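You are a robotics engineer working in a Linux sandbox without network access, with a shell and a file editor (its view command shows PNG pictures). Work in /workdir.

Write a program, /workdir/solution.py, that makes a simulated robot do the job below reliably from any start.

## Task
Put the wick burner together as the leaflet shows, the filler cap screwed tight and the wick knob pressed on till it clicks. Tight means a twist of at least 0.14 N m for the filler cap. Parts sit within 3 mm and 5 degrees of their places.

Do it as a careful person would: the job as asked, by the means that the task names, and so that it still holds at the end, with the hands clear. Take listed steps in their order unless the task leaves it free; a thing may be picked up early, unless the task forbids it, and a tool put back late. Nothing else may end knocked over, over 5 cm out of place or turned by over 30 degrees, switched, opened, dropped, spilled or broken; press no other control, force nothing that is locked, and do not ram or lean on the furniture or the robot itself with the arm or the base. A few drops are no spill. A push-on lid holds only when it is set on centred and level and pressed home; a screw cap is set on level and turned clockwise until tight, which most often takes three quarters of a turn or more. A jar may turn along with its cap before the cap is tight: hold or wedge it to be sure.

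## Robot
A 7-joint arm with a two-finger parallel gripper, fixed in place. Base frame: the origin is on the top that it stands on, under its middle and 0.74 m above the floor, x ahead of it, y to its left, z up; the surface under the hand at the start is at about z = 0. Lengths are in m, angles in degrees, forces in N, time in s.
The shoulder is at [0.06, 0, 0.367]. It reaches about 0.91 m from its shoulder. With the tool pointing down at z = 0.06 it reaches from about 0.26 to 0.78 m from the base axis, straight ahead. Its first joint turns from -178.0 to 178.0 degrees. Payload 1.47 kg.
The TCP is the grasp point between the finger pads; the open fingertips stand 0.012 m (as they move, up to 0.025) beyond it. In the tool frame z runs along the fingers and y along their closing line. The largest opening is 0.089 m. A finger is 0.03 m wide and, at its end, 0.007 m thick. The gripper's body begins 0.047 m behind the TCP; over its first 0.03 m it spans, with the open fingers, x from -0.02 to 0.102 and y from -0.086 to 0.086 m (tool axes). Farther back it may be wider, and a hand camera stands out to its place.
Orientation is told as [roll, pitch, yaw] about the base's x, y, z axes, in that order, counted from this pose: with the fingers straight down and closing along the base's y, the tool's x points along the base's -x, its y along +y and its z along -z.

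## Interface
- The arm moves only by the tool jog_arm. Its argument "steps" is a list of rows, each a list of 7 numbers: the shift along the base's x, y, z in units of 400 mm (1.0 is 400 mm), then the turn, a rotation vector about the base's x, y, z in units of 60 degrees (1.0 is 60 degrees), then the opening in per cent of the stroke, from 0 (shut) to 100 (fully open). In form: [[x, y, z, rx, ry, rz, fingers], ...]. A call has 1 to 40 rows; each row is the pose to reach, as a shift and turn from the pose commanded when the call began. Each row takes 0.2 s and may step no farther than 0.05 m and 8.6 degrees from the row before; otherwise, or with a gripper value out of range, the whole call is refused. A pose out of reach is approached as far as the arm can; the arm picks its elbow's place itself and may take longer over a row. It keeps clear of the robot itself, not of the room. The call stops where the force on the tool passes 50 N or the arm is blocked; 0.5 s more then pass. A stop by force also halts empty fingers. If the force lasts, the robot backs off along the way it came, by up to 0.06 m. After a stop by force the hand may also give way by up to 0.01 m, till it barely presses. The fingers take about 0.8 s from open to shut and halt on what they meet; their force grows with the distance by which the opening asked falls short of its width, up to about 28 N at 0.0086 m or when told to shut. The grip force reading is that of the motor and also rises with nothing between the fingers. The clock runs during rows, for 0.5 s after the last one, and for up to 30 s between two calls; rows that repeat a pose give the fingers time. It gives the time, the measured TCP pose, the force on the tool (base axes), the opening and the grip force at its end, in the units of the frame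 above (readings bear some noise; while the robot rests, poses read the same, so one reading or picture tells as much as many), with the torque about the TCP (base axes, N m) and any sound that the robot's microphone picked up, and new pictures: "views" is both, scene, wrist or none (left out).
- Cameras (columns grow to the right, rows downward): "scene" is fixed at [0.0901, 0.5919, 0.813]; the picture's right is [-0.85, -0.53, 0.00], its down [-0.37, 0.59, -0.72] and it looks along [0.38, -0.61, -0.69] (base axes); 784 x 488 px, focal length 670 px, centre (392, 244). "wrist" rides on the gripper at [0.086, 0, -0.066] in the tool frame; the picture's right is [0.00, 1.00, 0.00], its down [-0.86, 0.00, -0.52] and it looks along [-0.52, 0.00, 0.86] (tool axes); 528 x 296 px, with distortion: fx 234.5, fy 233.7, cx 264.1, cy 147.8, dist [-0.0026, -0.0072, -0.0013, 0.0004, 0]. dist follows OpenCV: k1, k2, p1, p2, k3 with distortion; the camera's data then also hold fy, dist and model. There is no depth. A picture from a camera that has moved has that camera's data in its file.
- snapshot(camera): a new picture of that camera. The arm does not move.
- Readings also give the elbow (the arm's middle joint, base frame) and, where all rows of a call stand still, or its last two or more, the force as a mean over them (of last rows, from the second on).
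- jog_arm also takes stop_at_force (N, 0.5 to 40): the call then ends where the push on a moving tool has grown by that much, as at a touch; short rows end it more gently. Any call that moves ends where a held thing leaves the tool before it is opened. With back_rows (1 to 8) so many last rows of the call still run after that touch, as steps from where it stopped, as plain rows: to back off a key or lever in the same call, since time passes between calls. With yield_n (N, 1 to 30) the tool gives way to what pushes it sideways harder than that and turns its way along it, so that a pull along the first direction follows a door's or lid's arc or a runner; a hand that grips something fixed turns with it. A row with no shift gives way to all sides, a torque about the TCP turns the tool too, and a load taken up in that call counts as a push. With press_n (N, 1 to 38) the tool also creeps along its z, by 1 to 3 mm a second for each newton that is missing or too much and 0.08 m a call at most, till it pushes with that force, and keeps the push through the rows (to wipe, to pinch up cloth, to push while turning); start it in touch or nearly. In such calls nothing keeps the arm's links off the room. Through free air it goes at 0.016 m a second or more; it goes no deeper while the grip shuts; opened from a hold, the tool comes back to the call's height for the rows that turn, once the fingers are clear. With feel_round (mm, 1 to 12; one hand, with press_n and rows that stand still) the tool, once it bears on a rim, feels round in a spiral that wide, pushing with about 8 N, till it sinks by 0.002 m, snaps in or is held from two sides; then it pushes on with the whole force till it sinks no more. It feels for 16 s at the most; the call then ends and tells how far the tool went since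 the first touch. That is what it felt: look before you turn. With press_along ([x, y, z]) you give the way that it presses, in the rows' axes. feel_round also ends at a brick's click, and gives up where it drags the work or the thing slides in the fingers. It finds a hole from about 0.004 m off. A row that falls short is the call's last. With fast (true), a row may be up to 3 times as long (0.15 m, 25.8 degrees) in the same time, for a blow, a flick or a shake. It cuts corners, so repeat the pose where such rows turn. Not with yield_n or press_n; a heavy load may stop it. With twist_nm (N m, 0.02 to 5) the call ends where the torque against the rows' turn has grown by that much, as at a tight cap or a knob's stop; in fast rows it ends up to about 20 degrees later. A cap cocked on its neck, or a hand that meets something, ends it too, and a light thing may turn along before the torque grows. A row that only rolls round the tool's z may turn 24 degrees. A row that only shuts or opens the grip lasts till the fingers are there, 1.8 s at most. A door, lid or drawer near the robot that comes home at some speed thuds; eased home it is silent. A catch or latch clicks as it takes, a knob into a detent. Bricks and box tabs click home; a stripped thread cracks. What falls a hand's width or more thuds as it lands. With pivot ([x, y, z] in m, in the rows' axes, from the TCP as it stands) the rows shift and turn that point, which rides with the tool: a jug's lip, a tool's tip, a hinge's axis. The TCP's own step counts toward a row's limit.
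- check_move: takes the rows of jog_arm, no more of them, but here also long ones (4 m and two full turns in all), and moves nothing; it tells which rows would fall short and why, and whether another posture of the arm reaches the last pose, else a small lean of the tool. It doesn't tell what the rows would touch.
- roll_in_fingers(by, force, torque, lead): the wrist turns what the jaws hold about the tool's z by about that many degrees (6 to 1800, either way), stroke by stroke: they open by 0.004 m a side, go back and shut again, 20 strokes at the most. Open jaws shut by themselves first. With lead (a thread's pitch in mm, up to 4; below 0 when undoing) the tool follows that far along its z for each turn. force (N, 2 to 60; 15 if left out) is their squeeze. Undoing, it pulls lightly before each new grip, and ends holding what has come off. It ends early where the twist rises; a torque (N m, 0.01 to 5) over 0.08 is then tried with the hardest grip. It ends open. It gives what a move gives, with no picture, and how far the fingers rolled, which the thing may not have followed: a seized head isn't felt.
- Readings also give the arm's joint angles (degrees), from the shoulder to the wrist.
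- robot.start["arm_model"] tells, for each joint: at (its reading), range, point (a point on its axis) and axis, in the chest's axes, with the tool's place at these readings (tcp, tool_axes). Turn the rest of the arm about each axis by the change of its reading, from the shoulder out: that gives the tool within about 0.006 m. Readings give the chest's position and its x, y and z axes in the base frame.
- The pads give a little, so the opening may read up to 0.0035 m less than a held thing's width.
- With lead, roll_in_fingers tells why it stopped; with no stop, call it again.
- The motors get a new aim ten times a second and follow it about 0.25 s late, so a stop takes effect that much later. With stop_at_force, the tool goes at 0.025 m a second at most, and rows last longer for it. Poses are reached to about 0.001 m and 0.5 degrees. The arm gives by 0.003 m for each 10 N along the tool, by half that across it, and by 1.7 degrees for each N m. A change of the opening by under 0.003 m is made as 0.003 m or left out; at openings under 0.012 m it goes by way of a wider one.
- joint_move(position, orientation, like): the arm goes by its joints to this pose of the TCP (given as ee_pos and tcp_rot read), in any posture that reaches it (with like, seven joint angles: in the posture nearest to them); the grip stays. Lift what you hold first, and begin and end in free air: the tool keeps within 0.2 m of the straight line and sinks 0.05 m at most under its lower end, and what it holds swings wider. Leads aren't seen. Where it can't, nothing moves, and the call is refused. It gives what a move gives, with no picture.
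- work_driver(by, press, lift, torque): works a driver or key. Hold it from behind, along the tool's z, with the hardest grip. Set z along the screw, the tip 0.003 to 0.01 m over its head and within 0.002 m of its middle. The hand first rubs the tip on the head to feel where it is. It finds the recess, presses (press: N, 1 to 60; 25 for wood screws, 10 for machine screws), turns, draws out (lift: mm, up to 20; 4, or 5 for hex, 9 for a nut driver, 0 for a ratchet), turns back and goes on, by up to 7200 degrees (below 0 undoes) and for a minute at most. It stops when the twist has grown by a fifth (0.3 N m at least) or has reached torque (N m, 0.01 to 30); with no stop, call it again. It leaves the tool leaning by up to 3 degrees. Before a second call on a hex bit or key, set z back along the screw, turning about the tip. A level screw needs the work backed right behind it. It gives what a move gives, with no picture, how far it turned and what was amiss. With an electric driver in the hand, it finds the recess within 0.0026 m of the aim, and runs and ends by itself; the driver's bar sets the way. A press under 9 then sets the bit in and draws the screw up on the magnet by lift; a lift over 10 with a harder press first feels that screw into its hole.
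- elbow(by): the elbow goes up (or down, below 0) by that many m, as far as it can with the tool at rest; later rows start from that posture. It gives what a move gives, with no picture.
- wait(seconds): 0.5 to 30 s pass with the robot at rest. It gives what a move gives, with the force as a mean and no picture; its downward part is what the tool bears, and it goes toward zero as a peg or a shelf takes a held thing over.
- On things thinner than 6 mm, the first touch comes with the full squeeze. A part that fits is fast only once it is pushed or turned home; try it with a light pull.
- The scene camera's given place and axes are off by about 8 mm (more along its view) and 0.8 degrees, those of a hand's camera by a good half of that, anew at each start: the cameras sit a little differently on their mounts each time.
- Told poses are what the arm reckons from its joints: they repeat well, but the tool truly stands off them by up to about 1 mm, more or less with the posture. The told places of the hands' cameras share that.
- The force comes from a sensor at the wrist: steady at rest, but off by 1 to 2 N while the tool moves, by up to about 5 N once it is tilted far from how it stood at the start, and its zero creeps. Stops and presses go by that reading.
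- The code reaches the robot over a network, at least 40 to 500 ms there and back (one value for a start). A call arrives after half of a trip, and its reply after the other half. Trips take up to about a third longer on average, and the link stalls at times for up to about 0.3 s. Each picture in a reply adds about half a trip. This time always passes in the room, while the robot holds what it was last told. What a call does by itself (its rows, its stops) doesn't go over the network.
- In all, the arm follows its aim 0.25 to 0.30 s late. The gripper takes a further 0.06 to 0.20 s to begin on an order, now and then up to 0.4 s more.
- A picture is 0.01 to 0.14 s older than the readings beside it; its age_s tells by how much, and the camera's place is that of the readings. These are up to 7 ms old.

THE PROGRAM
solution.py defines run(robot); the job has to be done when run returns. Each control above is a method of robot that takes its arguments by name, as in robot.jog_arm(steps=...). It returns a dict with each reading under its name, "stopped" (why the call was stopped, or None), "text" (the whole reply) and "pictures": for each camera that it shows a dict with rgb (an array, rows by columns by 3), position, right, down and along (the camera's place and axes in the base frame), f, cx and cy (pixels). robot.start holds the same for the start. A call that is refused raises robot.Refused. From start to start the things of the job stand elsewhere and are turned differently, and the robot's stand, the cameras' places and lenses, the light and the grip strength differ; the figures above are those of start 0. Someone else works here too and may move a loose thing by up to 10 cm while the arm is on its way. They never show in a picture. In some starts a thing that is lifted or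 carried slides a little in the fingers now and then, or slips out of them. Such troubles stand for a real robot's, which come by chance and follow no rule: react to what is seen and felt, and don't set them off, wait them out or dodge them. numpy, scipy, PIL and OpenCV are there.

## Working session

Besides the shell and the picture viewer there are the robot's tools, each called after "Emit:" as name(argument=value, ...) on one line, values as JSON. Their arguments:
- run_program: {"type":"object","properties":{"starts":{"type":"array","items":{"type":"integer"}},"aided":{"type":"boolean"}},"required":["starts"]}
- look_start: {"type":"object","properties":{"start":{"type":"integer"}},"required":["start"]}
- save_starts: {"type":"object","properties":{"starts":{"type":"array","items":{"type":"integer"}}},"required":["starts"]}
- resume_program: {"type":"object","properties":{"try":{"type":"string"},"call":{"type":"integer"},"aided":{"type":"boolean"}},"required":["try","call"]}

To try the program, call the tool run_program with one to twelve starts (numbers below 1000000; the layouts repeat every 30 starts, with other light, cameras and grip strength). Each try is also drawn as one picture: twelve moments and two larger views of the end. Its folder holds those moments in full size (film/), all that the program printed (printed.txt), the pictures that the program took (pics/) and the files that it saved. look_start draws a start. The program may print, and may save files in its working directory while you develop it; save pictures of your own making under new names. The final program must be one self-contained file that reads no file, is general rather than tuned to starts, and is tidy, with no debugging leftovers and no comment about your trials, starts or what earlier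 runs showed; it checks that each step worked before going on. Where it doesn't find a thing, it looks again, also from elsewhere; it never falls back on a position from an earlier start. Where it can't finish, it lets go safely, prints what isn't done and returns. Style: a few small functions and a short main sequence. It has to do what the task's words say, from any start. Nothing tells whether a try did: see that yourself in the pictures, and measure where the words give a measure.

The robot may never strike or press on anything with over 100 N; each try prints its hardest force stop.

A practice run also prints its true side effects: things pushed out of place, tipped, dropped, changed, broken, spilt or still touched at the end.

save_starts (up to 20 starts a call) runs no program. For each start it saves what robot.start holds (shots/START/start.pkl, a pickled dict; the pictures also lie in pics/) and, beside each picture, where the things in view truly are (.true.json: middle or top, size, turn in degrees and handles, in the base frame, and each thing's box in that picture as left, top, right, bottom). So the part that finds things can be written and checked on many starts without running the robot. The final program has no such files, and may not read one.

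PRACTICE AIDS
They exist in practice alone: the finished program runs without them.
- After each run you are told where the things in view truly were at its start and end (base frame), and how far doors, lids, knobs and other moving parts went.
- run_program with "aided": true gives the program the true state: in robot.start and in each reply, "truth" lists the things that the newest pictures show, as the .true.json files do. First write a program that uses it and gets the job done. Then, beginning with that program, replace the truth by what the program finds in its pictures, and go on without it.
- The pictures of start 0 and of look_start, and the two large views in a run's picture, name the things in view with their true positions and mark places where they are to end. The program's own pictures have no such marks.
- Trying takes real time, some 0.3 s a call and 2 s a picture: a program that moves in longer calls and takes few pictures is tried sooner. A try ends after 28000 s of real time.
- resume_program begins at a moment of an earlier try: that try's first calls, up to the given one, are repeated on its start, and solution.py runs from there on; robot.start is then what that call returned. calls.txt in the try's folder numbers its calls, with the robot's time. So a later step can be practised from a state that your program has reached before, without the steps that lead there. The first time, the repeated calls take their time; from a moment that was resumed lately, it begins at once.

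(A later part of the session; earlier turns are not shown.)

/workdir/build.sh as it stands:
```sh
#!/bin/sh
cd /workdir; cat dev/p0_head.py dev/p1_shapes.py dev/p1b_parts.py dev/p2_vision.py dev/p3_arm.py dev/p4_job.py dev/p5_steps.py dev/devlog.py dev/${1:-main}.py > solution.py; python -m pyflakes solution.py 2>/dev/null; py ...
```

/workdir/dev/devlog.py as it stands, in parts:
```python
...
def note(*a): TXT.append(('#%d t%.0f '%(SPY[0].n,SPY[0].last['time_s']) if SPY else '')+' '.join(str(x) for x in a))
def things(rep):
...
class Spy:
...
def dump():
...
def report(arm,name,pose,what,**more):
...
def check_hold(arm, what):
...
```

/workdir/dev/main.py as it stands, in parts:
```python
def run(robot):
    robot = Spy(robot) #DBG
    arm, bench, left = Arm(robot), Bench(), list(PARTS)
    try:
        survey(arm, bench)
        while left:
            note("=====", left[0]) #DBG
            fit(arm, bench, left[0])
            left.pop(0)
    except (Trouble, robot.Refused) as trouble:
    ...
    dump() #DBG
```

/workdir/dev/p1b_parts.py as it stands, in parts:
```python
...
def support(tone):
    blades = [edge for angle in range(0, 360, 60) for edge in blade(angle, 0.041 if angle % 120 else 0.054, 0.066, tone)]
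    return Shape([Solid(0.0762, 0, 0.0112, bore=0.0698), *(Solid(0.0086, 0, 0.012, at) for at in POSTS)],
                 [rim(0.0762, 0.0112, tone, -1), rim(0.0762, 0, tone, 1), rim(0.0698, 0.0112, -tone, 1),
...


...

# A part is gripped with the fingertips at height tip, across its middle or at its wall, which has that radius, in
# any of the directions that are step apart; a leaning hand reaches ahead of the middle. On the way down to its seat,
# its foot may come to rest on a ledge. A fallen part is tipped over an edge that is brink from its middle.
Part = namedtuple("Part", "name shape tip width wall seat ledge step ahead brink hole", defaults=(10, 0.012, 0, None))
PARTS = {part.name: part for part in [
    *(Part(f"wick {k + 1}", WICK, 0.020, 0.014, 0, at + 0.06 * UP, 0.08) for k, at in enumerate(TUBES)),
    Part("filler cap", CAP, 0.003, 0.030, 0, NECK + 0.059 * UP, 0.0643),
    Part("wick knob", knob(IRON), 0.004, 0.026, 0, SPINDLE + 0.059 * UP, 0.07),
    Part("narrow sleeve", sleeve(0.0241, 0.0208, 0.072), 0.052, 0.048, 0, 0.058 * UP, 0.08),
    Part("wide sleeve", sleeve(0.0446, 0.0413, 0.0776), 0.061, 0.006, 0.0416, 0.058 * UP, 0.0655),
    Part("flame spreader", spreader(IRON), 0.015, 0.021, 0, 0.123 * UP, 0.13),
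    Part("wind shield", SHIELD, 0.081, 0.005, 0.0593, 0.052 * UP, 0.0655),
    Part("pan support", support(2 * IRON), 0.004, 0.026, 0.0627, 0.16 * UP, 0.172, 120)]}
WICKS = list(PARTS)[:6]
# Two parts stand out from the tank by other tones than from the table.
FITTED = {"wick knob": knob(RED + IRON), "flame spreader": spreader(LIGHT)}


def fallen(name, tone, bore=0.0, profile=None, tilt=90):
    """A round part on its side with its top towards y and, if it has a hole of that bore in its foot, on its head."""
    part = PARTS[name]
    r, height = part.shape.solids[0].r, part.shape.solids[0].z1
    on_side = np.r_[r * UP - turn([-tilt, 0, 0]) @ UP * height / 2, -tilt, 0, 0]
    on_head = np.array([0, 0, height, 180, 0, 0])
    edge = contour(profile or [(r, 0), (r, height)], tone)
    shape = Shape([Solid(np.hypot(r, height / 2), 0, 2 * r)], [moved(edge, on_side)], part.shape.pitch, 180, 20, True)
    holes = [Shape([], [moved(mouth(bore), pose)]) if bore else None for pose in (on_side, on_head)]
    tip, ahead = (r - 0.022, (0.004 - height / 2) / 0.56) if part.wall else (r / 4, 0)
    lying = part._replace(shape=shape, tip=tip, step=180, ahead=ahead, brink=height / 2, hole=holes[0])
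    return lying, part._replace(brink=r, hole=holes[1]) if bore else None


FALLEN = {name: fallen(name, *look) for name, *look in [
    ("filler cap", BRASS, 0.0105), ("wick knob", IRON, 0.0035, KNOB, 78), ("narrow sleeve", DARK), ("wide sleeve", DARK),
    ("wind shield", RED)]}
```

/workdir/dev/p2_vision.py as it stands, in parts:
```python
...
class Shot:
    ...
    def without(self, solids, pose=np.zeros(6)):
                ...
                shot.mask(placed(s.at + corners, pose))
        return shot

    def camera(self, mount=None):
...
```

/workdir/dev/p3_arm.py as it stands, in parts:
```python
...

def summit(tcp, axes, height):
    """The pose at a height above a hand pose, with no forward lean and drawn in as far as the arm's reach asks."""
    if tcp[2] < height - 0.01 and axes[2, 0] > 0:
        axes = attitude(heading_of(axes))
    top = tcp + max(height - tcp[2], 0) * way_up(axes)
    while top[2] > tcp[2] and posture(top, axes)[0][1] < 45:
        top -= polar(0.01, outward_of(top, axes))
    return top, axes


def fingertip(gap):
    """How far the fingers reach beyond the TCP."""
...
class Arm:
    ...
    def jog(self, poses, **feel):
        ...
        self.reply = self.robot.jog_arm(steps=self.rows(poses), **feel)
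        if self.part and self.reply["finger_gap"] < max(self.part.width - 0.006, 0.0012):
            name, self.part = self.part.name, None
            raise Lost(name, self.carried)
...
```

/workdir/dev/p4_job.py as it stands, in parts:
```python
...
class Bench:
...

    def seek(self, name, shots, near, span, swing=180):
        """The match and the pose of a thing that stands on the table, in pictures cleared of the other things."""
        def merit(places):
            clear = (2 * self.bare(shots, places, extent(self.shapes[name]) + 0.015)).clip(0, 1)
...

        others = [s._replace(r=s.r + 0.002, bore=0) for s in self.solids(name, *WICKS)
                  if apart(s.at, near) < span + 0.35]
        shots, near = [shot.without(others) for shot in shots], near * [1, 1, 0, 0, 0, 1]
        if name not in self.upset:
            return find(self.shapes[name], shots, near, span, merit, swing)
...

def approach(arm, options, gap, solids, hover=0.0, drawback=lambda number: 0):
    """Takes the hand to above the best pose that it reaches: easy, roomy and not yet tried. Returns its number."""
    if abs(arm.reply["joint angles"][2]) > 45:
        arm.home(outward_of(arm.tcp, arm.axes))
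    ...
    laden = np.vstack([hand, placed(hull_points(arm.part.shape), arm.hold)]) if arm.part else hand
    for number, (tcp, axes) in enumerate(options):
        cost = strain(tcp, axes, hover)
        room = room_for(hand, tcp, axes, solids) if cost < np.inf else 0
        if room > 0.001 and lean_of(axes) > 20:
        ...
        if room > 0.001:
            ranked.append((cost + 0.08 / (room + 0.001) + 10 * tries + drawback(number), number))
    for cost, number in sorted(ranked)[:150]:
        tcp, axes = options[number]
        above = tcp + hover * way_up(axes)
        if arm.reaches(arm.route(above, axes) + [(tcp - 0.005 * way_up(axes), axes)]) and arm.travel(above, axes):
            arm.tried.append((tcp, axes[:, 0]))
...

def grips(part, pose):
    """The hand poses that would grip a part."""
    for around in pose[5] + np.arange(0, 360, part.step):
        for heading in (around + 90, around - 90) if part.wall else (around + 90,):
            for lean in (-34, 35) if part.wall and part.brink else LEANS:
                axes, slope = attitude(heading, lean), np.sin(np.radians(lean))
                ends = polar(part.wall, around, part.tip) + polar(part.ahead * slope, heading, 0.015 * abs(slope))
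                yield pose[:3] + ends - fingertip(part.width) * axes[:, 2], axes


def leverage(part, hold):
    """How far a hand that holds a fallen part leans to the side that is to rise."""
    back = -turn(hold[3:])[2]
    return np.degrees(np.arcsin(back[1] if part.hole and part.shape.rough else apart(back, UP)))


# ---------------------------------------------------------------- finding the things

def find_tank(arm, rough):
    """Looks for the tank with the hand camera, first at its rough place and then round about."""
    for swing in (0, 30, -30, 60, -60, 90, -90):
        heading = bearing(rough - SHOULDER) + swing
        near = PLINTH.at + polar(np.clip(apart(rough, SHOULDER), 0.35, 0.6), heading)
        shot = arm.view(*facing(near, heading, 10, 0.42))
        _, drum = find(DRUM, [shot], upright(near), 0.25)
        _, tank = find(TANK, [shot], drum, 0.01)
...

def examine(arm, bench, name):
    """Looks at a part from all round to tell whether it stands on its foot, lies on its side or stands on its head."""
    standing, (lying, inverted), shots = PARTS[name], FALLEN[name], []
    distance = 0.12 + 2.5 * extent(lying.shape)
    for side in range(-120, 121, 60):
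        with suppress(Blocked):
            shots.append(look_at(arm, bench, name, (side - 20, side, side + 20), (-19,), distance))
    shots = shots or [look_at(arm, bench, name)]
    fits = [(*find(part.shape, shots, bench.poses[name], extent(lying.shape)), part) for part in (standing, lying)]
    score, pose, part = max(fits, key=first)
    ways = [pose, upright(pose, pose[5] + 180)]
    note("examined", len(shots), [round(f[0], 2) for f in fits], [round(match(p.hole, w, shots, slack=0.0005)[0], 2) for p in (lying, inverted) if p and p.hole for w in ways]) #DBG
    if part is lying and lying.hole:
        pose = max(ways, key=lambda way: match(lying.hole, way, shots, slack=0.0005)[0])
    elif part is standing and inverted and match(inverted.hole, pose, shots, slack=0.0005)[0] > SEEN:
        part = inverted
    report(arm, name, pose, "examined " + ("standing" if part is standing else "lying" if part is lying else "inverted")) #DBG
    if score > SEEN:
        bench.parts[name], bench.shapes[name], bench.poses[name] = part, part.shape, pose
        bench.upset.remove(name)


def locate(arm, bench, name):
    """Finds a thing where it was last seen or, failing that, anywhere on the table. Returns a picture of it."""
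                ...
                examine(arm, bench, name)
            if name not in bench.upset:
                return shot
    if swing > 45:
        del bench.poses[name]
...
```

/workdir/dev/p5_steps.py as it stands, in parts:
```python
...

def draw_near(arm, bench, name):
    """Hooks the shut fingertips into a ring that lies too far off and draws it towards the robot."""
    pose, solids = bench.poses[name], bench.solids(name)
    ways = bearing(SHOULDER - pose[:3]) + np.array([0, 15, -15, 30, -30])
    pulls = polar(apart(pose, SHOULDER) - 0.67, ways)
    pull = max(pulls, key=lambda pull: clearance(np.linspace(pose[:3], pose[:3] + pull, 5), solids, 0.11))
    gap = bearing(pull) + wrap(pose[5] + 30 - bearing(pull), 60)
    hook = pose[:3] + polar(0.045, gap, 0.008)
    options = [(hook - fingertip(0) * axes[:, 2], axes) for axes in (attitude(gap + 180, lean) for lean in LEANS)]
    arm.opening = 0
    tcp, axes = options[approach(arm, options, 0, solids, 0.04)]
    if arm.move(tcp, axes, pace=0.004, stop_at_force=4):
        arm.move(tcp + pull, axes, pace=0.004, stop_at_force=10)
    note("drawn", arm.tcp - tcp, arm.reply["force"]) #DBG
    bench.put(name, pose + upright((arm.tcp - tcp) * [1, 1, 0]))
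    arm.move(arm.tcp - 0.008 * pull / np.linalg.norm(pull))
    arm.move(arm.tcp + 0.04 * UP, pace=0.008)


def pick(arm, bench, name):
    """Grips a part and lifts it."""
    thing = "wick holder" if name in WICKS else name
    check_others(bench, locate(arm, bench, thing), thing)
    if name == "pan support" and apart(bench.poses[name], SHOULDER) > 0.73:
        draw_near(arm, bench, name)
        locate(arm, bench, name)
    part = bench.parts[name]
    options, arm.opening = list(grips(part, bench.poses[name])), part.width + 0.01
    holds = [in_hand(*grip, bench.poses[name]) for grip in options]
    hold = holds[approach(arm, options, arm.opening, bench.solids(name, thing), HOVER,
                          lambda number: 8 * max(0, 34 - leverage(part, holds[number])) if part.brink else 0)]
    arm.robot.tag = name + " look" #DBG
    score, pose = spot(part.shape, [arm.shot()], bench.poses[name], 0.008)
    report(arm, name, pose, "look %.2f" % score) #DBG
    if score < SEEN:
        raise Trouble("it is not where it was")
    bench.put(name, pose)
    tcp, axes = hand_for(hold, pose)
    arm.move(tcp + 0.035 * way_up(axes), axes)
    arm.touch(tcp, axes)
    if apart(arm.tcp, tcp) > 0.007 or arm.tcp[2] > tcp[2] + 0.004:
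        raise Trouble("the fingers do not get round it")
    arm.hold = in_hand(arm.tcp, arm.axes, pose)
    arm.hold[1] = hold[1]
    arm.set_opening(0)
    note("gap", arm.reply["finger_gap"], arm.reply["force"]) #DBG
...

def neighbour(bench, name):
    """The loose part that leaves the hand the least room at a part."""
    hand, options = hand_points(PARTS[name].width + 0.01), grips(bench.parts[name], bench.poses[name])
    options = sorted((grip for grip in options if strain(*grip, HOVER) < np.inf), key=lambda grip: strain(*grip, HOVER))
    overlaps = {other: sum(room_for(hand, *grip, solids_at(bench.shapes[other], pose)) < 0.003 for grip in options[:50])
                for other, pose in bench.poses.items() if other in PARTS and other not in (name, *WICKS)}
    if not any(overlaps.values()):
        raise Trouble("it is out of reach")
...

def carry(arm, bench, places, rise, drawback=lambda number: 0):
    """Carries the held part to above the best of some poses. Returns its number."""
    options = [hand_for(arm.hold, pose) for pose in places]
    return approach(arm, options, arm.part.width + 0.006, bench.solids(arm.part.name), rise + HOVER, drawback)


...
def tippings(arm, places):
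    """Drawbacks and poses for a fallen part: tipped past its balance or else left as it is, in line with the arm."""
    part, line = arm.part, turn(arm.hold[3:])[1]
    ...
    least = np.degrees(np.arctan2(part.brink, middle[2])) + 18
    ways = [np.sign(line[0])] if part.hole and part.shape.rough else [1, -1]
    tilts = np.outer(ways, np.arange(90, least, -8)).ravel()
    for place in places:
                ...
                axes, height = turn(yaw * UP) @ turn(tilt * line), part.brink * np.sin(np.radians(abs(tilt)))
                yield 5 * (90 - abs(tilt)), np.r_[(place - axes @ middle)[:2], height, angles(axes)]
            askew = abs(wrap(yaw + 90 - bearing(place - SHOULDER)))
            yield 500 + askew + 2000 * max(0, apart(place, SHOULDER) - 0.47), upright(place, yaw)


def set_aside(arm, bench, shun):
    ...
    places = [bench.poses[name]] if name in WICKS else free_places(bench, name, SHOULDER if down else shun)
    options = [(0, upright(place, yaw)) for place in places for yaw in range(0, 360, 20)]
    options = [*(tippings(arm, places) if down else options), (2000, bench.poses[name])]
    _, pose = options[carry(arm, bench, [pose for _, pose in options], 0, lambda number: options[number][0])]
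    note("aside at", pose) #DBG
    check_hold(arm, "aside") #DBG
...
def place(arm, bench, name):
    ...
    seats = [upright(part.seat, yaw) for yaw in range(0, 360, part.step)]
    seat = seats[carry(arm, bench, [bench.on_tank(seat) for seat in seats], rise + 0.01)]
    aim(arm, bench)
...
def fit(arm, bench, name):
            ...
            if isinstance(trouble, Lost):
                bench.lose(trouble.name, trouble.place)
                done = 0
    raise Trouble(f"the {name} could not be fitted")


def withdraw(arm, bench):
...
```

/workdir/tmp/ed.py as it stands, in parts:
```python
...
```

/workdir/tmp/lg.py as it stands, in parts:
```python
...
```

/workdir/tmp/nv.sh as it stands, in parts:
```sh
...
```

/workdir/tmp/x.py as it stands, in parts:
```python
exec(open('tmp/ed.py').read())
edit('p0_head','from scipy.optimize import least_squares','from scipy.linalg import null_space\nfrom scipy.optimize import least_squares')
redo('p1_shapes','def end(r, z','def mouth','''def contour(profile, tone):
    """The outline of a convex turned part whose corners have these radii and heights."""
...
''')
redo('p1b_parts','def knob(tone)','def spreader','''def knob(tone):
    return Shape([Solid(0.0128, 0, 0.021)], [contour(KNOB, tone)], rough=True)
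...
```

```bash
cd /workdir && cat > tmp/ed1.py <<'EOF'
exec(open('tmp/ed.py').read())
# ---- parts
redo('p1b_parts', '# A part is gripped with', None, '''# A part is gripped with the fingertips at height tip, across its middle or at its wall, which has that radius, in
# any of the directions that are step apart and up to play off centre; a leaning hand reaches ahead of the middle. On
# the way down to its seat, its foot may come to rest on a ledge. A fallen part is tipped over an edge that is brink
# from its middle.
Part = namedtuple("Part", "name shape tip width wall seat ledge step play ahead brink hole lies",
                  defaults=(10, 0, 0.012, 0, None, False))
PARTS = {part.name: part for part in [
    *(Part(f"wick {k + 1}", WICK, 0.020, 0.014, 0, at + 0.06 * UP, 0.08) for k, at in enumerate(TUBES)),
    Part("filler cap", CAP, 0.003, 0.030, 0, NECK + 0.059 * UP, 0.0643, play=0.007),
    Part("wick knob", knob(IRON), 0.004, 0.026, 0, SPINDLE + 0.059 * UP, 0.07, play=0.007),
    Part("narrow sleeve", sleeve(0.0241, 0.0208, 0.072), 0.052, 0.048, 0, 0.058 * UP, 0.08),
    Part("wide sleeve", sleeve(0.0446, 0.0413, 0.0776), 0.061, 0.006, 0.0416, 0.058 * UP, 0.0655),
    Part("flame spreader", spreader(IRON), 0.015, 0.021, 0, 0.123 * UP, 0.13),
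    Part("wind shield", SHIELD, 0.081, 0.005, 0.0593, 0.052 * UP, 0.0655),
    Part("pan support", support(2 * IRON), 0.004, 0.026, 0.0627, 0.16 * UP, 0.172, 120)]}
WICKS = list(PARTS)[:6]
# Two parts stand out from the tank by other tones than from the table.
FITTED = {"wick knob": knob(RED + IRON), "flame spreader": spreader(LIGHT)}


def fallen(name, tone, bore=0.0, profile=None, tilt=90):
    """A round part on its side with its top towards y and, if it has a hole of that bore in its foot, on its head."""
    part = PARTS[name]
    r, height = part.shape.solids[0].r, part.shape.solids[0].z1
    on_side = np.r_[r * UP - turn([-tilt, 0, 0]) @ UP * height / 2, -tilt, 0, 0]
    on_head = np.array([0, 0, height, 180, 0, 0])
    edge = moved(contour(profile or [(r, 0), (r, height)], tone), on_side)
    shape = Shape([Solid(np.hypot(r, height / 2), 0, 2 * r)], [edge], part.shape.pitch, 360 if profile else 180, 20, True)
    holes = [Shape([], [moved(mouth(bore), pose)]) if bore else None for pose in (on_side, on_head)]
    tip, ahead = (r - 0.022, (0.004 - height / 2) / 0.56) if part.wall else (r / 4, 0)
    lying = part._replace(shape=shape, tip=tip, step=30 if bore else 180, ahead=ahead, brink=height / 2, lies=True)
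    return [lying._replace(hole=holes[0])] + [part._replace(brink=r, hole=holes[1])] * bool(bore)


FALLEN = {name: fallen(name, *look) for name, *look in [
    ("filler cap", BRASS, 0.0105), ("wick knob", IRON, 0.0035, KNOB, 78), ("narrow sleeve", DARK),
    ("wide sleeve", DARK), ("wind shield", RED)]}
''')
edit('p1b_parts', '''    shape = Shape([Solid(np.hypot(r, height / 2), 0, 2 * r)], [edge], part.shape.pitch, 360 if profile else 180, 20, True)
''', '''    shape = Shape([Solid(np.hypot(r, height / 2), 0, 2 * r)], [edge], part.shape.pitch, 360, 20, True)
''')
edit('p1_shapes', '''    blades = [edge for angle in range(0, 360, 60) for edge in blade(angle, 0.041 if angle % 120 else 0.054, 0.066, tone)]
''', '''    blades = [edge for way in range(0, 360, 60) for edge in blade(way, 0.041 if way % 120 else 0.054, 0.066, tone)]
''') if 'blades = [edge' in open('dev/p1_shapes.py').read() else edit('p1b_parts', '''    blades = [edge for angle in range(0, 360, 60) for edge in blade(angle, 0.041 if angle % 120 else 0.054, 0.066, tone)]
''', '''    blades = [edge for way in range(0, 360, 60) for edge in blade(way, 0.041 if way % 120 else 0.054, 0.066, tone)]
''')
# ---- arm
redo('p3_arm', 'def summit', 'def fingertip', '''def summit(tcp, axes, height):
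    """The pose at a height above a hand pose. Away from the robot, it is upright and drawn in as the reach asks."""
    top = tcp + max(height - tcp[2], 0) * way_up(axes)
    if apart(top, SHOULDER) > 0.35:
        axes = attitude(heading_of(axes))
    while apart(top, SHOULDER) > 0.35 and posture(top, axes)[0][1] < 45:
        top -= polar(0.01, outward_of(top, axes))
    return top, axes


''')
edit('p3_arm', '''        if self.part and self.reply["finger_gap"] < max(self.part.width - 0.006, 0.0012):
''', '''        shut = self.part and self.reply["finger_gap"] < max(self.part.width / 2 - 0.002, 0.0012)
        if shut or self.part and "left the tool" in self.reply["text"]:
''')
# ---- job
edit('p4_job', '''        others = [s._replace(r=s.r + 0.002, bore=0) for s in self.solids(name, *WICKS)
                  if apart(s.at, near) < span + 0.35]
        shots, near = [shot.without(others) for shot in shots], near * [1, 1, 0, 0, 0, 1]
''', '''        shots, near = self.cleared(shots, name, near, span), near * [1, 1, 0, 0, 0, 1]
''', '''    def seek(self, name, shots, near, span, swing=180):
        """The match and the pose of a thing that stands on the table, in pictures cleared of the other things."""
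''', '''    def cleared(self, shots, name, near, span=0.0):
        """The pictures with all other things round a place masked."""
        others = [s for s in self.solids(name, *WICKS) if apart(s.at, near) < span + 0.35]
        return [shot.without([s._replace(r=s.r + 0.002, bore=0) for s in others]) for shot in shots]

    def seek(self, name, shots, near, span, swing=180):
        """The match and the pose of a thing that stands or lies on the table."""
''', '''(tcp - 0.005 * way_up(axes), axes)''', '''(tcp - 0.007 * way_up(axes), axes)''')
redo('p4_job', 'def grips', '# ---------------------------------------------------------------- finding', '''def grips(part, pose):
    """The hand poses that would grip a part."""
    for around in pose[5] + np.arange(0, 360, part.step):
        for heading in (around + 90, around - 90) if part.wall else (around + 90,):
            for lean in (-34, 35) if part.wall and part.lies else LEANS:
                axes, slope = attitude(heading, lean), np.sin(np.radians(lean))
                for ahead in part.ahead * slope + np.unique([-part.play, 0, part.play]):
                    ends = polar(part.wall, around, part.tip) + polar(ahead, heading, 0.015 * abs(slope))
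                    yield pose[:3] + ends - fingertip(part.width) * axes[:, 2], axes


def askew(part, hold):
    """Whether the fingers close on a lying part other than square to its axis."""
    return part.lies and abs(turn(hold[3:])[1, 1]) > 0.2


def flaw(part, hold):
    """A grip's drawback. It should be central and, on a fallen part, square and leaning to the side that is to rise."""
    back = -turn(hold[3:])[2]
    lean = np.degrees(np.arcsin(back[1] if part.hole and part.lies else apart(back, UP)))
    off = abs(placed(hold[:3] * 0 + UP * part.tip, hold)[0]) if part.play else 0
    return 3000 * off + 8 * max(0, 34 - lean) * bool(part.brink) + 700 * askew(part, hold)


''')
EOF
python tmp/ed1.py; grep -n "def fallen" -A16 dev/p1b_parts.py | head -5
```

```text
79:def fallen(name, tone, bore=0.0, profile=None, tilt=90):
80-    """A round part on its side with its top towards y and, if it has a hole of that bore in its foot, on its head."""
81-    part = PARTS[name]
82-    r, height = part.shape.solids[0].r, part.shape.solids[0].z1
83-    on_side = np.r_[r * UP - turn([-tilt, 0, 0]) @ UP * height / 2, -tilt, 0, 0]
```

```bash
cd /workdir && cat > tmp/ed2.py <<'EOF'
exec(open('tmp/ed.py').read())
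redo('p4_job', 'def grips', '# ---------------------------------------------------------------- finding', '''def grips(part, pose):
    """The hand poses that would grip a part, with their drawbacks.

    A grip should be central and, on a fallen part, square to it and leaning well to the side that is to rise.
    """
    for around in range(0, 360, part.step):
        for heading in pose[5] + around + np.array([90, -90] if part.wall else [90]):
            for lean in (-34, 35) if part.wall and part.lies else LEANS:
                axes, slope = attitude(heading, lean), np.sin(np.radians(lean))
                leverage = -lean * np.cos(np.radians(around)) if part.lies and part.hole else abs(lean)
                drawback = 700 if part.lies and around % 180 else 8 * max(0, 34 - leverage) if part.brink else 0
                for off in np.unique([-part.play, 0, part.play]):
                    ends = polar(part.wall, pose[5] + around, part.tip + 0.015 * abs(slope))
                    ends += polar(part.ahead * slope + off, heading)
                    yield pose[:3] + ends - fingertip(part.width) * axes[:, 2], axes, drawback + 200 * bool(off)


''')
edit('p4_job', '''def approach(arm, options, gap, solids, hover=0.0, drawback=lambda number: 0):
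    """Takes the hand to above the best pose that it reaches: easy, roomy and not yet tried. Returns its number."""
''', '''def approach(arm, options, gap, solids, hover=0.0):
    """Takes the hand to above the best pose in reach: easy, roomy, untried, with no drawback. Returns its number."""
''', '''    for number, (tcp, axes) in enumerate(options):
        cost = strain(tcp, axes, hover)
''', '''    for number, (tcp, axes, *drawback) in enumerate(options):
        cost = strain(tcp, axes, hover) + sum(drawback)
''', ''' + 10 * tries + drawback(number), number))''', ''' + 10 * tries, number))''',
'''        tcp, axes = options[number]
''', '''        tcp, axes, *_ = options[number]
''')
redo('p4_job', 'def examine', 'def locate', '''def examine(arm, bench, name):
    """Looks at a part from all round to tell whether it stands on its foot, lies on its side or stands on its head."""
    near, size, shots, fits = bench.poses[name], extent(FALLEN[name][0].shape), [], []
    for side in range(-120, 121, 60):
        with suppress(Blocked):
            shots.append(look_at(arm, bench, name, (side - 20, side, side + 20), (-19,), 0.12 + 2.5 * size))
    shots = bench.cleared(shots or [look_at(arm, bench, name)], name, near)
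    for part in (PARTS[name], *FALLEN[name]):
        _, pose = find(part.shape, shots, near, size)
        for way in (pose, upright(pose, pose[5] + 180)):
            hole = match(part.hole, way, shots, slack=0.0005)[0] - SEEN if part.hole else 0
            fits.append((match(part.shape, way, shots)[0] + max(hole, -0.01), way, part))
    _, bench.poses[name], part = max(fits, key=first)
    note("examined", len(shots), [round(float(f[0]), 2) for f in fits]) #DBG
    report(arm, name, bench.poses[name], "examined " + ("lying" if part.lies else "inverted" if part.brink else "standing")) #DBG
    bench.parts[name], bench.shapes[name] = part, part.shape
    bench.upset.remove(name)


''')
edit('p4_job', '''            if name not in bench.upset:
                return shot
    if swing''', '''            return shot
    if swing''')
# ---- steps
redo('p5_steps', 'def draw_near', 'def neighbour', '''def draw_near(arm, bench, name):
    """Hooks the shut fingertips into a ring that lies too far off and draws it towards the robot."""
    def hooking(shift, lean):
        axes = attitude(gap + 180, lean)
        return pose[:3] + shift + polar(0.045, gap, 0.004 + 0.015 * abs(axes[2, 0])) - fingertip(0) * axes[:, 2], axes

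    pose, solids = bench.poses[name], bench.solids(name)
    pulls = polar(apart(pose, SHOULDER) - 0.67, bearing(SHOULDER - pose[:3]) + np.array([0, 15, -15, 30, -30]))
    pull = max(pulls, key=lambda pull: clearance(np.linspace(pose[:3], pose[:3] + pull, 5), solids, 0.11))
    gap = bearing(pull) + wrap(pose[5] + 30 - bearing(pull), 60)
    arm.opening = 0
    tcp, axes = hooking(0, LEANS[approach(arm, [hooking(0, lean) for lean in LEANS], 0, solids, 0.04)])
    if arm.move(tcp, axes, pace=0.004, stop_at_force=4):
        arm.move(*hooking(pull, 0), pace=0.004, stop_at_force=10)
    note("drawn", arm.tcp - tcp, arm.reply["force"]) #DBG
    bench.put(name, pose + upright((arm.tcp - tcp) * [1, 1, 0]))
    arm.move(arm.tcp - 0.008 * pull / np.linalg.norm(pull))
    arm.move(arm.tcp + 0.04 * UP, pace=0.008)


def pick(arm, bench, name):
    """Grips a part and lifts it. Tells whether the grip will do for fitting it."""
    thing = "wick holder" if name in WICKS else name
    check_others(bench, locate(arm, bench, thing), thing)
    if name == "pan support" and apart(bench.poses[name], SHOULDER) > 0.73:
        draw_near(arm, bench, name)
        locate(arm, bench, name)
    part = bench.parts[name]
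    options, arm.opening = list(grips(part, bench.poses[name])), part.width + 0.01
    tcp, axes, drawback = options[approach(arm, options, arm.opening, bench.solids(name, thing), HOVER)]
    hold = in_hand(tcp, axes, bench.poses[name])
    arm.robot.tag = name + " look" #DBG
    score, pose = spot(part.shape, [arm.shot()], bench.poses[name], 0.008)
    report(arm, name, pose, "look %.2f drawback %.0f" % (score, drawback)) #DBG
    if score > SEEN:
        bench.put(name, pose)
    elif not part.lies:
        raise Trouble("it is not where it was")
    tcp, axes = hand_for(hold, bench.poses[name])
    arm.move(tcp + 0.035 * way_up(axes), axes)
    arm.touch(tcp, axes)
    if apart(arm.tcp, tcp) > 0.007 or arm.tcp[2] > tcp[2] + 0.004:
        raise Trouble("the fingers do not get round it")
    arm.hold = in_hand(arm.tcp, arm.axes, bench.poses[name])
    arm.hold[1] = hold[1]
    arm.set_opening(0)
    note("gap", arm.reply["finger_gap"], arm.reply["force"]) #DBG
    if abs(arm.reply["finger_gap"] - part.width) > (part.width / 2 if askew(part, hold) else 0.004):
        raise Trouble("the grip missed")
    arm.part = part
    arm.move(tcp + 0.03 * way_up(axes), axes, pace=0.008)
    arm.move(tcp + HOVER * way_up(axes), axes, rest=1)
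    check_hold(arm, "lifted") #DBG
    return name in WICKS or lean_of(axes) < 17 and not drawback and not part.brink


''')
edit('p4_job', '''def grips(part, pose):''', '''def askew(part, hold):
    """Whether the fingers close on a lying part other than square to it."""
    return part.lies and abs(turn(hold[3:])[1, 1]) > 0.2


def grips(part, pose):''')
edit('p5_steps', '''    hand, options = hand_points(PARTS[name].width + 0.01), grips(bench.parts[name], bench.poses[name])
    options = sorted((grip for grip in options if strain(*grip, HOVER) < np.inf), key=lambda grip: strain(*grip, HOVER))
    overlaps = {other: sum(room_for(hand, *grip, solids_at(bench.shapes[other], pose)) < 0.003 for grip in options[:50])
''', '''    hand, options = hand_points(PARTS[name].width + 0.01), grips(bench.parts[name], bench.poses[name])
    ranked = sorted(((strain(tcp, axes, HOVER) + drawback, tcp, axes) for tcp, axes, drawback in options), key=first)
    easy = [grip for cost, *grip in ranked[:50] if cost < np.inf]
    overlaps = {other: sum(room_for(hand, *grip, solids_at(bench.shapes[other], pose)) < 0.003 for grip in easy)
''', '''def carry(arm, bench, places, rise, drawback=lambda number: 0):
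    """Carries the held part to above the best of some poses. Returns its number."""
    options = [hand_for(arm.hold, pose) for pose in places]
    return approach(arm, options, arm.part.width + 0.006, bench.solids(arm.part.name), rise + HOVER, drawback)
''', '''def carry(arm, bench, places, rise):
    """Carries the held part to above the best of some poses, each with its drawback. Returns its number."""
    options = [(*hand_for(arm.hold, pose + upright(0.002 * UP)), drawback) for pose, drawback in places]
    return approach(arm, options, arm.part.width + 0.006, bench.solids(arm.part.name), rise + HOVER)
''', '''"""Drawbacks and poses for a fallen part:''', '''"""Poses and drawbacks for a fallen part:''',
'''    ways = [np.sign(line[0])] if part.hole and part.shape.rough else [1, -1]
''', '''    ways = [] if askew(part, arm.hold) else [np.sign(line[0])] if part.lies and part.hole else [1, -1]
''', '''yield 5 * (90 - abs(tilt)), np.r_[(place - axes @ middle)[:2], height, angles(axes)]
            askew = abs(wrap(yaw + 90 - bearing(place - SHOULDER)))
            yield 500 + askew + 2000 * max(0, apart(place, SHOULDER) - 0.47), upright(place, yaw)
''', '''yield np.r_[(place - axes @ middle)[:2], height, angles(axes)], 5 * (90 - abs(tilt))
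            off_line = abs(wrap(yaw + 90 - bearing(place - SHOULDER)))
            yield upright(place, yaw), 500 + off_line + 2000 * max(0, apart(place, SHOULDER) - 0.47)
''', '''    options = [(0, upright(place, yaw)) for place in places for yaw in range(0, 360, 20)]
    options = [*(tippings(arm, places) if down else options), (2000, bench.poses[name])]
    _, pose = options[carry(arm, bench, [pose for _, pose in options], 0, lambda number: options[number][0])]
''', '''    options = [(upright(place, yaw), 0) for place in places for yaw in range(0, 360, 20)]
    options = [*(tippings(arm, places) if down else options), (bench.poses[name], 2000)]
    pose, _ = options[carry(arm, bench, options, 0)]
''', '''            pick(arm, bench, name)
            if name in WICKS or lean_of(arm.axes) < 17 and not arm.part.brink:
                return
''', '''            if pick(arm, bench, name):
                return
''', '''[bench.on_tank(seat) for seat in seats], rise + 0.01)]''', '''[(bench.on_tank(seat), 0) for seat in seats], rise + 0.01)]''',
'''        arm.hold = in_hand(arm.tcp, arm.axes, pose)
        report(arm, arm.part.name, arm.carried, "hover by sight") #DBG
''', '''        note("refit", match(arm.part.shape, pose, [shot]), match(arm.part.shape, arm.carried, [shot])) #DBG
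        if match(arm.part.shape, pose, [shot]) > match(arm.part.shape, arm.carried, [shot]):
            arm.hold = in_hand(arm.tcp, arm.axes, pose)
        report(arm, arm.part.name, arm.carried, "hover by sight") #DBG
''')
EOF
python tmp/ed2.py && ./build.sh && awk 'length>120 && !/#DBG/' dev/p*.py dev/main.py; (python tmp/sv.py 0 > tmp/sv0.txt & python tmp/sv.py 1 > tmp/sv1.txt; wait; cat tmp/sv0.txt tmp/sv1.txt)
```

```text
025_start61 shie 0.62/0.10 cap 0.63/0.22 supp 0.52/0.08 spre 0.62/0.26 hold 0.37/0.12 wide 0.39/0.11 narr 0.33/0.17 knob 0.56/0.19
025_start67 shie 0.66/0.09 cap 0.50/0.33 supp 0.46/0.08 spre 0.53/0.23 hold 0.40/0.04 wide 0.49/0.19 narr 0.43/0.17 knob 0.44/0.16
025_start70 shie 0.61/0.12 cap 0.64/0.21 supp 0.50/0.08 spre 0.51/0.25 hold 0.41/0.14 wide 0.53/0.14 narr 0.42/0.22 knob 0.59/0.19
025_start76 shie 0.68/0.07 cap 0.64/0.31 supp 0.52/0.09 spre 0.55/0.20 hold 0.37/0.16 wide 0.43/0.18 narr 0.39/0.23 knob 0.57/0.19
025_start78 shie 0.72/0.10 cap 0.59/0.20 supp 0.50/0.08 spre 0.53/0.22 hold 0.39/0.15 wide 0.43/0.17 narr 0.45/0.20 knob 0.40/0.17
025_start87 shie 0.72/0.11 cap 0.64/0.27 supp 0.43/0.08 spre 0.54/0.25 hold 0.43/0.04 wide 0.41/0.16 narr 0.38/0.22 knob 0.63/0.18
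026_start101 shie 0.69/0.11 cap 0.63/0.22 supp 0.52/0.11 spre 0.54/0.21 hold 0.40/0.09 wide 0.52/0.13 narr 0.35/0.17 knob 0.56/0.24
026_start103 shie 0.70/0.10 cap 0.54/0.27 supp 0.58/0.09 spre 0.48/0.31 hold 0.27/0.05 wide 0.40/0.16 narr 0.40/0.20 knob 0.52/0.29
026_start75 shie 0.66/0.10 cap 0.58/0.20 supp 0.48/0.08 spre 0.54/0.19 hold 0.36/0.08 wide 0.44/0.13 narr 0.44/0.15 knob 0.55/0.20
026_start90 shie 0.70/0.13 cap 0.59/0.18 supp 0.48/0.08 spre 0.53/0.22 hold 0.34/0.13 wide 0.38/0.15 narr 0.37/0.16 knob 0.49/0.16
026_start94 shie 0.64/0.08 cap 0.58/0.20 supp 0.46/0.09 spre 0.51/0.23 hold 0.36/0.04 wide 0.45/0.14 narr 0.45/0.15 knob 0.54/0.16
026_start96 shie 0.70/0.10 cap 0.58/0.25 supp 0.52/0.09 spre 0.52/0.25 hold 0.42/0.12 wide 0.48/0.16 narr 0.38/0.17 knob 0.50/0.20
025_start62 shie 0.68/0.11 cap 0.59/0.21 supp 0.50/0.08 spre 0.48/0.25 hold 0.37/0.05 wide 0.50/0.18 narr 0.41/0.18 knob 0.46/0.26
025_start69 shie 0.73/0.11 cap 0.67/0.32 supp 0.52/0.09 spre 0.55/0.24 hold 0.42/0.12 wide 0.43/0.13 narr 0.40/0.17 knob 0.53/0.14
025_start75 shie 0.67/0.10 cap 0.57/0.23 supp 0.47/0.08 spre 0.54/0.21 hold 0.35/0.08 wide 0.44/0.15 narr 0.44/0.15 knob 0.55/0.20
025_start77 shie 0.68/0.11 cap 0.61/0.27 supp 0.48/0.08 spre 0.52/0.22 hold 0.40/0.08 wide 0.34/0.16 narr 0.38/0.23 knob 0.51/0.21
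025_start82 shie 0.69/0.12 cap 0.53/0.19 supp 0.44/0.09 spre 0.43/0.31(narrow bu) hold 0.37/0.08 wide 0.43/0.15 narr 0.42/0.19 knob 0.47/0.15
025_start89 shie 0.65/0.09 cap 0.55/0.21 supp 0.50/0.09 spre 0.51/0.25 hold 0.36/0.22 wide 0.39/0.14 narr 0.41/0.19 knob 0.47/0.20
026_start102 shie 0.70/0.10 cap 0.61/0.26 supp 0.49/0.08 spre 0.58/0.27 hold 0.40/0.05 wide 0.49/0.16 narr 0.49/0.20 knob 0.58/0.21
026_start104 shie 0.73/0.14 cap 0.65/0.20 supp 0.50/0.09 spre 0.58/0.22 hold 0.40/0.04 wide 0.43/0.14 narr 0.52/0.14 knob 0.49/0.19
026_start82 shie 0.69/0.12 cap 0.53/0.19 supp 0.44/0.10 spre 0.43/0.31(narrow bu) hold 0.37/0.08 wide 0.43/0.13 narr 0.42/0.18 knob 0.46/0.15
026_start93 shie 0.68/0.08 cap 0.58/0.28 supp 0.48/0.09 spre 0.51/0.23 hold 0.42/0.14 wide 0.45/0.14 narr 0.40/0.17 knob 0.50/0.17
026_start95 shie 0.68/0.10 cap 0.67/0.25 supp 0.53/0.08 spre 0.60/0.24 hold 0.41/0.11 wide 0.61/0.13 narr 0.41/0.16 knob 0.53/0.21
026_start98 shie 0.68/0.07 cap 0.53/0.22 supp 0.51/0.07 spre 0.51/0.23 hold 0.35/0.14 wide 0.36/0.15 narr 0.42/0.16 knob 0.54/0.20
```

```bash
cd /workdir && grep -l "knob top -4.6" runs/030_*/notes.txt; r=$(grep -l "knob top -4.6" runs/030_*/notes.txt | cut -d/ -f2); tmp/nv.sh $r "===== wick knob" 150 | grep -v chose | head -60; grep -h "knob top" runs/0[23]*/notes.txt | awk '{print $5}' | sort -n | tr '\n' ' '
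```

```text
runs/030_start122/notes.txt
#395 ===== wick knob
#400 wick knob above 0.58 [ 0.208 -0.084 0. ]  [ 0.4 -0.4 0. ] tilt 0 yaw -171.0 [ 0. 0. 90.9] 
#403 wind shield above 0.82 [ 0.305 -0.115 0. ]  [-0. 0.7 0. ] tilt 0 yaw -177.0 [ 0. 0. 90.9] 
#406 wind shield look 0.81 [ 0.305 -0.114 0. ]  [ 0.4 -0.2 0. ] tilt 0 yaw -177.0 [ 0. 0. 90.9] 
#415 aside at [ 0.1218 -0.3851 0. 0. 0. 120. ]
#419 foot above seat 0.2 [0.3, 1.2, -1.3]
#426 wick knob above 0.64 [ 0.208 -0.084 0. ]  [0.2 0.2 0. ] tilt 0 yaw -171.0 [ 0. 0. 90.9] 
#429 wick knob look 0.49 [ 0.207 -0.084 0. ]  [ 0.7 -0.3 0. ] tilt 0 yaw -171.0 [ 0. 0. 90.9] 
#438 aside at [ 0.5499 -0.2272 0. 0. 0. 100. ]
#442 foot above seat 0.1 [0.5, 1.2, -0.5]
#449 wick knob above 0.66 [ 0.552 -0.228 0. ]  [0.7 0.4 0. ] tilt 0 yaw -158.0 [ 0. 0. 100.] 
#452 wick knob look 0.44 [ 0.553 -0.228 0. ]  [0. 0.3 0. ] tilt 0 yaw -158.0 [ 0. 0. 100.] 
#461 tank above 0.58 [ 0.494 -0.069 0. ]  [0.1 1.7 0. ] tilt 0 yaw -179.0 [ 0. 0. 91.3] 
#463 ! ['heard: thud', 'stopped in row 5: the held thing left the tool; the commanded pose is now the measured one']
#463 TROUBLE wick knob the wick knob has slipped away
#464 wick knob trouble [ 0.553 -0.228 0. ]  [215. -59.7 -3. ] tilt 51 yaw -42.0 [ 0. 0. 100.] 
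#469 wick knob above 0.15 [ 0.471 -0.302 0. ]  [359.7 2.6 -2. ] tilt 78 yaw -82.0 [ 0. 0. 167.5] 
#472 wick knob above 0.17 [ 0.628 -0.134 0. ]  [ 203. -165.3 -2. ] tilt 78 yaw -82.0 [ 0. 0. 95.5] 
#483 wick knob scan 0.51 [ 0.832 -0.302 0. ]  [-0.9 2.9 -2. ] tilt 78 yaw -82.0 [ 0. 0. 91.3] 
#489 wick knob above 0.65 [ 0.831 -0.299 0. ]  [ 0.2 0.3 -2. ] tilt 78 yaw -82.0 [ 0. 0. 91.3] 
#493 examined 1 [(0.65), (0.59)] [(0.0), (0.11), (-0.04), (-0.04)]
#493 wick knob examined standing [ 0.831 -0.299 0. ]  [-0.3 -0.1 -2. ] tilt 78 yaw -82.0 [ 0. 0. 91.3] 
#502 TROUBLE wick knob it is out of reach
#503 wick knob trouble [ 0.831 -0.299 0. ]  [-0.3 -0.1 -2. ] tilt 78 yaw -82.0 [ 0. 0. 91.3] 
#510 wick knob above 0.59 [ 0.831 -0.302 0. ]  [-0.3 3.3 -2. ] tilt 78 yaw -82.0 [ 0. 0. 91.3] 
#519 TROUBLE wick knob it is out of reach
#520 wick knob trouble [ 0.831 -0.302 0. ]  [-0.3 3.3 -2. ] tilt 78 yaw -82.0 [ 0. 0. 91.3] 
#527 wick knob above 0.59 [ 0.831 -0.3 0. ]  [ 0.4 1.4 -2. ] tilt 78 yaw -82.0 [ 0. 0. 91.3] 
#536 TROUBLE wick knob it is out of reach
#537 wick knob trouble [ 0.831 -0.3 0. ]  [ 0.4 1.4 -2. ] tilt 78 yaw -82.0 [ 0. 0. 91.3] 
#544 wick knob above 0.65 [ 0.831 -0.299 0. ]  [-0.1 0.4 -2. ] tilt 78 yaw -82.0 [ 0. 0. 91.3] 
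#553 TROUBLE wick knob it is out of reach
#554 wick knob trouble [ 0.831 -0.299 0. ]  [-0.1 0.4 -2. ] tilt 78 yaw -82.0 [ 0. 0. 91.3] 
#561 wick knob above 0.59 [ 0.832 -0.302 0. ]  [-0.6 3.4 -2. ] tilt 78 yaw -82.0 [ 0. 0. 91.3] 
#570 TROUBLE wick knob it is out of reach
#571 wick knob trouble [ 0.832 -0.302 0. ]  [-0.6 3.4 -2. ] tilt 78 yaw -82.0 [ 0. 0. 91.3] 
#578 wick knob above 0.65 [ 0.83 -0.3 0. ]  [ 0.8 1.4 -2. ] tilt 78 yaw -82.0 [ 0. 0. 91.3] 
#581 wick knob look 0.47 [ 0.83 -0.299 0. ]  [ 1.3 0.4 -2. ] tilt 78 yaw -82.0 [ 0. 0. 91.3] 
#590 aside at [ 0.631 -0.2662 0. 0. 0. 100. ]
#594 foot above seat 1.3 [0.1, 1.1, -0.3]
#602 wick knob above 0.59 [ 0.63 -0.267 0. ]  [ 1.1 0.7 -2. ] tilt 78 yaw -85.0 [ 0. 0. 100.] 
#606 wick knob look 0.48 [ 0.631 -0.267 0. ]  [-0. 0.7 -2. ] tilt 78 yaw -85.0 [ 0. 0. 100.] 
#615 tank above 0.57 [ 0.495 -0.068 0. ]  [-0.5 0.9 0. ] tilt 0 yaw -179.0 [ 0. 0. 90.9] 
#618 wick knob hover by grip [0.493 0.018 0.16 ]  [-0.3 -0.4 -2.9] tilt 79 yaw -34.0 [ 0.4 -0.1 150.9] 
#618 tank sighted 0.51 [ 0.493 -0.068 0. ]  [0.6 0.8 0. ] tilt 0 yaw -179.0 [ 0. 0. 90.9] 
#620 wick knob close by grip [0.492 0.018 0.115]  [-0.1 -0. -3. ] tilt 79 yaw -34.0 [ -0.2 -0.3 150.9] 
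#623 foot above seat 10.3 [0.1, 1.2, -1.0]
#624 ! ['the tool went since the first touch: [-0.0027, 0.0021, -0.0037]']
#624 after feeling 6.6
#628 tank sighted 0.56 [ 0.494 -0.068 0. ]  [0.3 0.6 0. ] tilt 0 yaw -179.0 [ 0. 0. 90.9] 
#634 knob top -4.6
#634 TROUBLE wick knob the wick knob has slipped away
#635 wick knob trouble [0.492 0.018 0.059]  [-89.1 78.8 -61. ] tilt 78 yaw -72.0 [ 0. 0. 150.9] 
#642 wick knob above 0.63 [0.402 0.098 0. ]  [ 1.1 -0.9 -2. ] tilt 78 yaw -72.0 [ 0. 0. 150.9] 
#661 examined 5 [(0.44), (0.3)] [(-0.13), (-0.03), (0.18), (0.18)]
#661 wick knob examined standing [0.402 0.097 0. ]  [ 0.6 0.3 -2. ] tilt 78 yaw -72.0 [ 0. 0. 150.9] 
#665 wick knob look 0.52 [0.401 0.097 0. ]  [ 2. 0.3 -2. ] tilt 78 yaw -72.0 [ 0. 0. 150.9] 
#676 tank above 0.63 [ 0.494 -0.068 0. ]  [-0.3 0.5 0. ] tilt 0 yaw -179.0 [ 0. 0. 90.9] 
#680 wick knob hover by grip [0.493 0.018 0.16 ]  [-0.4 1.8 -2.8] tilt 78 yaw 49.0 [ 0. 0.2 -88.7] 
#680 tank sighted 0.54 [ 0.494 -0.067 0. ]  [0.2 0.4 0. ] tilt 0 yaw -179.0 [ 0. 0. 90.8] 
-4.6 -0.5 -0.2 -0.2 -0.2 -0.1 0.0 0.2 0.2 0.2 0.2 0.3 0.3 0.4 0.4 0.4 0.5 0.5 0.5 0.5 0.6 0.6 0.7 0.7 0.7 0.7 0.7 0.7 0.8 0.9 1.3 2.1 
```

```bash
cd /workdir && cat > tmp/ed3.py <<'EOF'
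exec(open('tmp/ed.py').read())
edit('p5_steps', '''                bench.lose(trouble.name, trouble.place)
                done = 0
''', '''                bench.lose(trouble.name, trouble.place)
                done = 0
            elif name in FALLEN and not done and (attempt > 1 or bench.parts[name].brink):
                bench.upset.add(name)
''')
EOF
python tmp/ed3.py
cat > dev/e14.py <<'EOF'
PLAN = []
plain_jog = Arm.jog


def jog(self, poses, **feel):
    if self.part and PLAN and self.part.name == PLAN[0][0] and not feel and not self.part.brink:
        PLAN[0][1] -= len(poses)
        if PLAN[0][1] < 0:
            k, name = max(len(poses) + PLAN.pop(0)[1], 0), self.part.name
            rows = self.rows(poses)[:k + 4]
            for row in rows[k:]: row[6] = 100 * (self.part.width + 0.012) / STROKE
            self.reply = self.robot.jog_arm(steps=rows)
            self.part = None; self.stay()
            note("FORCED DROP", name, self.carried[:3])
            raise Lost(name, self.carried)
    return plain_jog(self, poses, **feel)


Arm.jog = jog


def run(robot):
    rng = np.random.default_rng(int(robot.start["pictures"]["scene"]["rgb"].sum()))
    PLAN[:] = [[name, int(rng.integers(3, 60))] for name in ("filler cap", "wick knob")]
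    robot = Spy(robot)
    arm, bench = Arm(robot), Bench()
    try:
        survey(arm, bench)
        for name in ("filler cap", "wick knob"):
            note("=====", name)
            try:
                fit(arm, bench, name)
            except Trouble as t:
                print("NOT DONE", t); withdraw(arm, bench)
            PLAN[:] = [p for p in PLAN if p[0] != name]
        withdraw(arm, bench)
    finally:
        dump()
EOF
./build.sh
```

```text
(no output)
```

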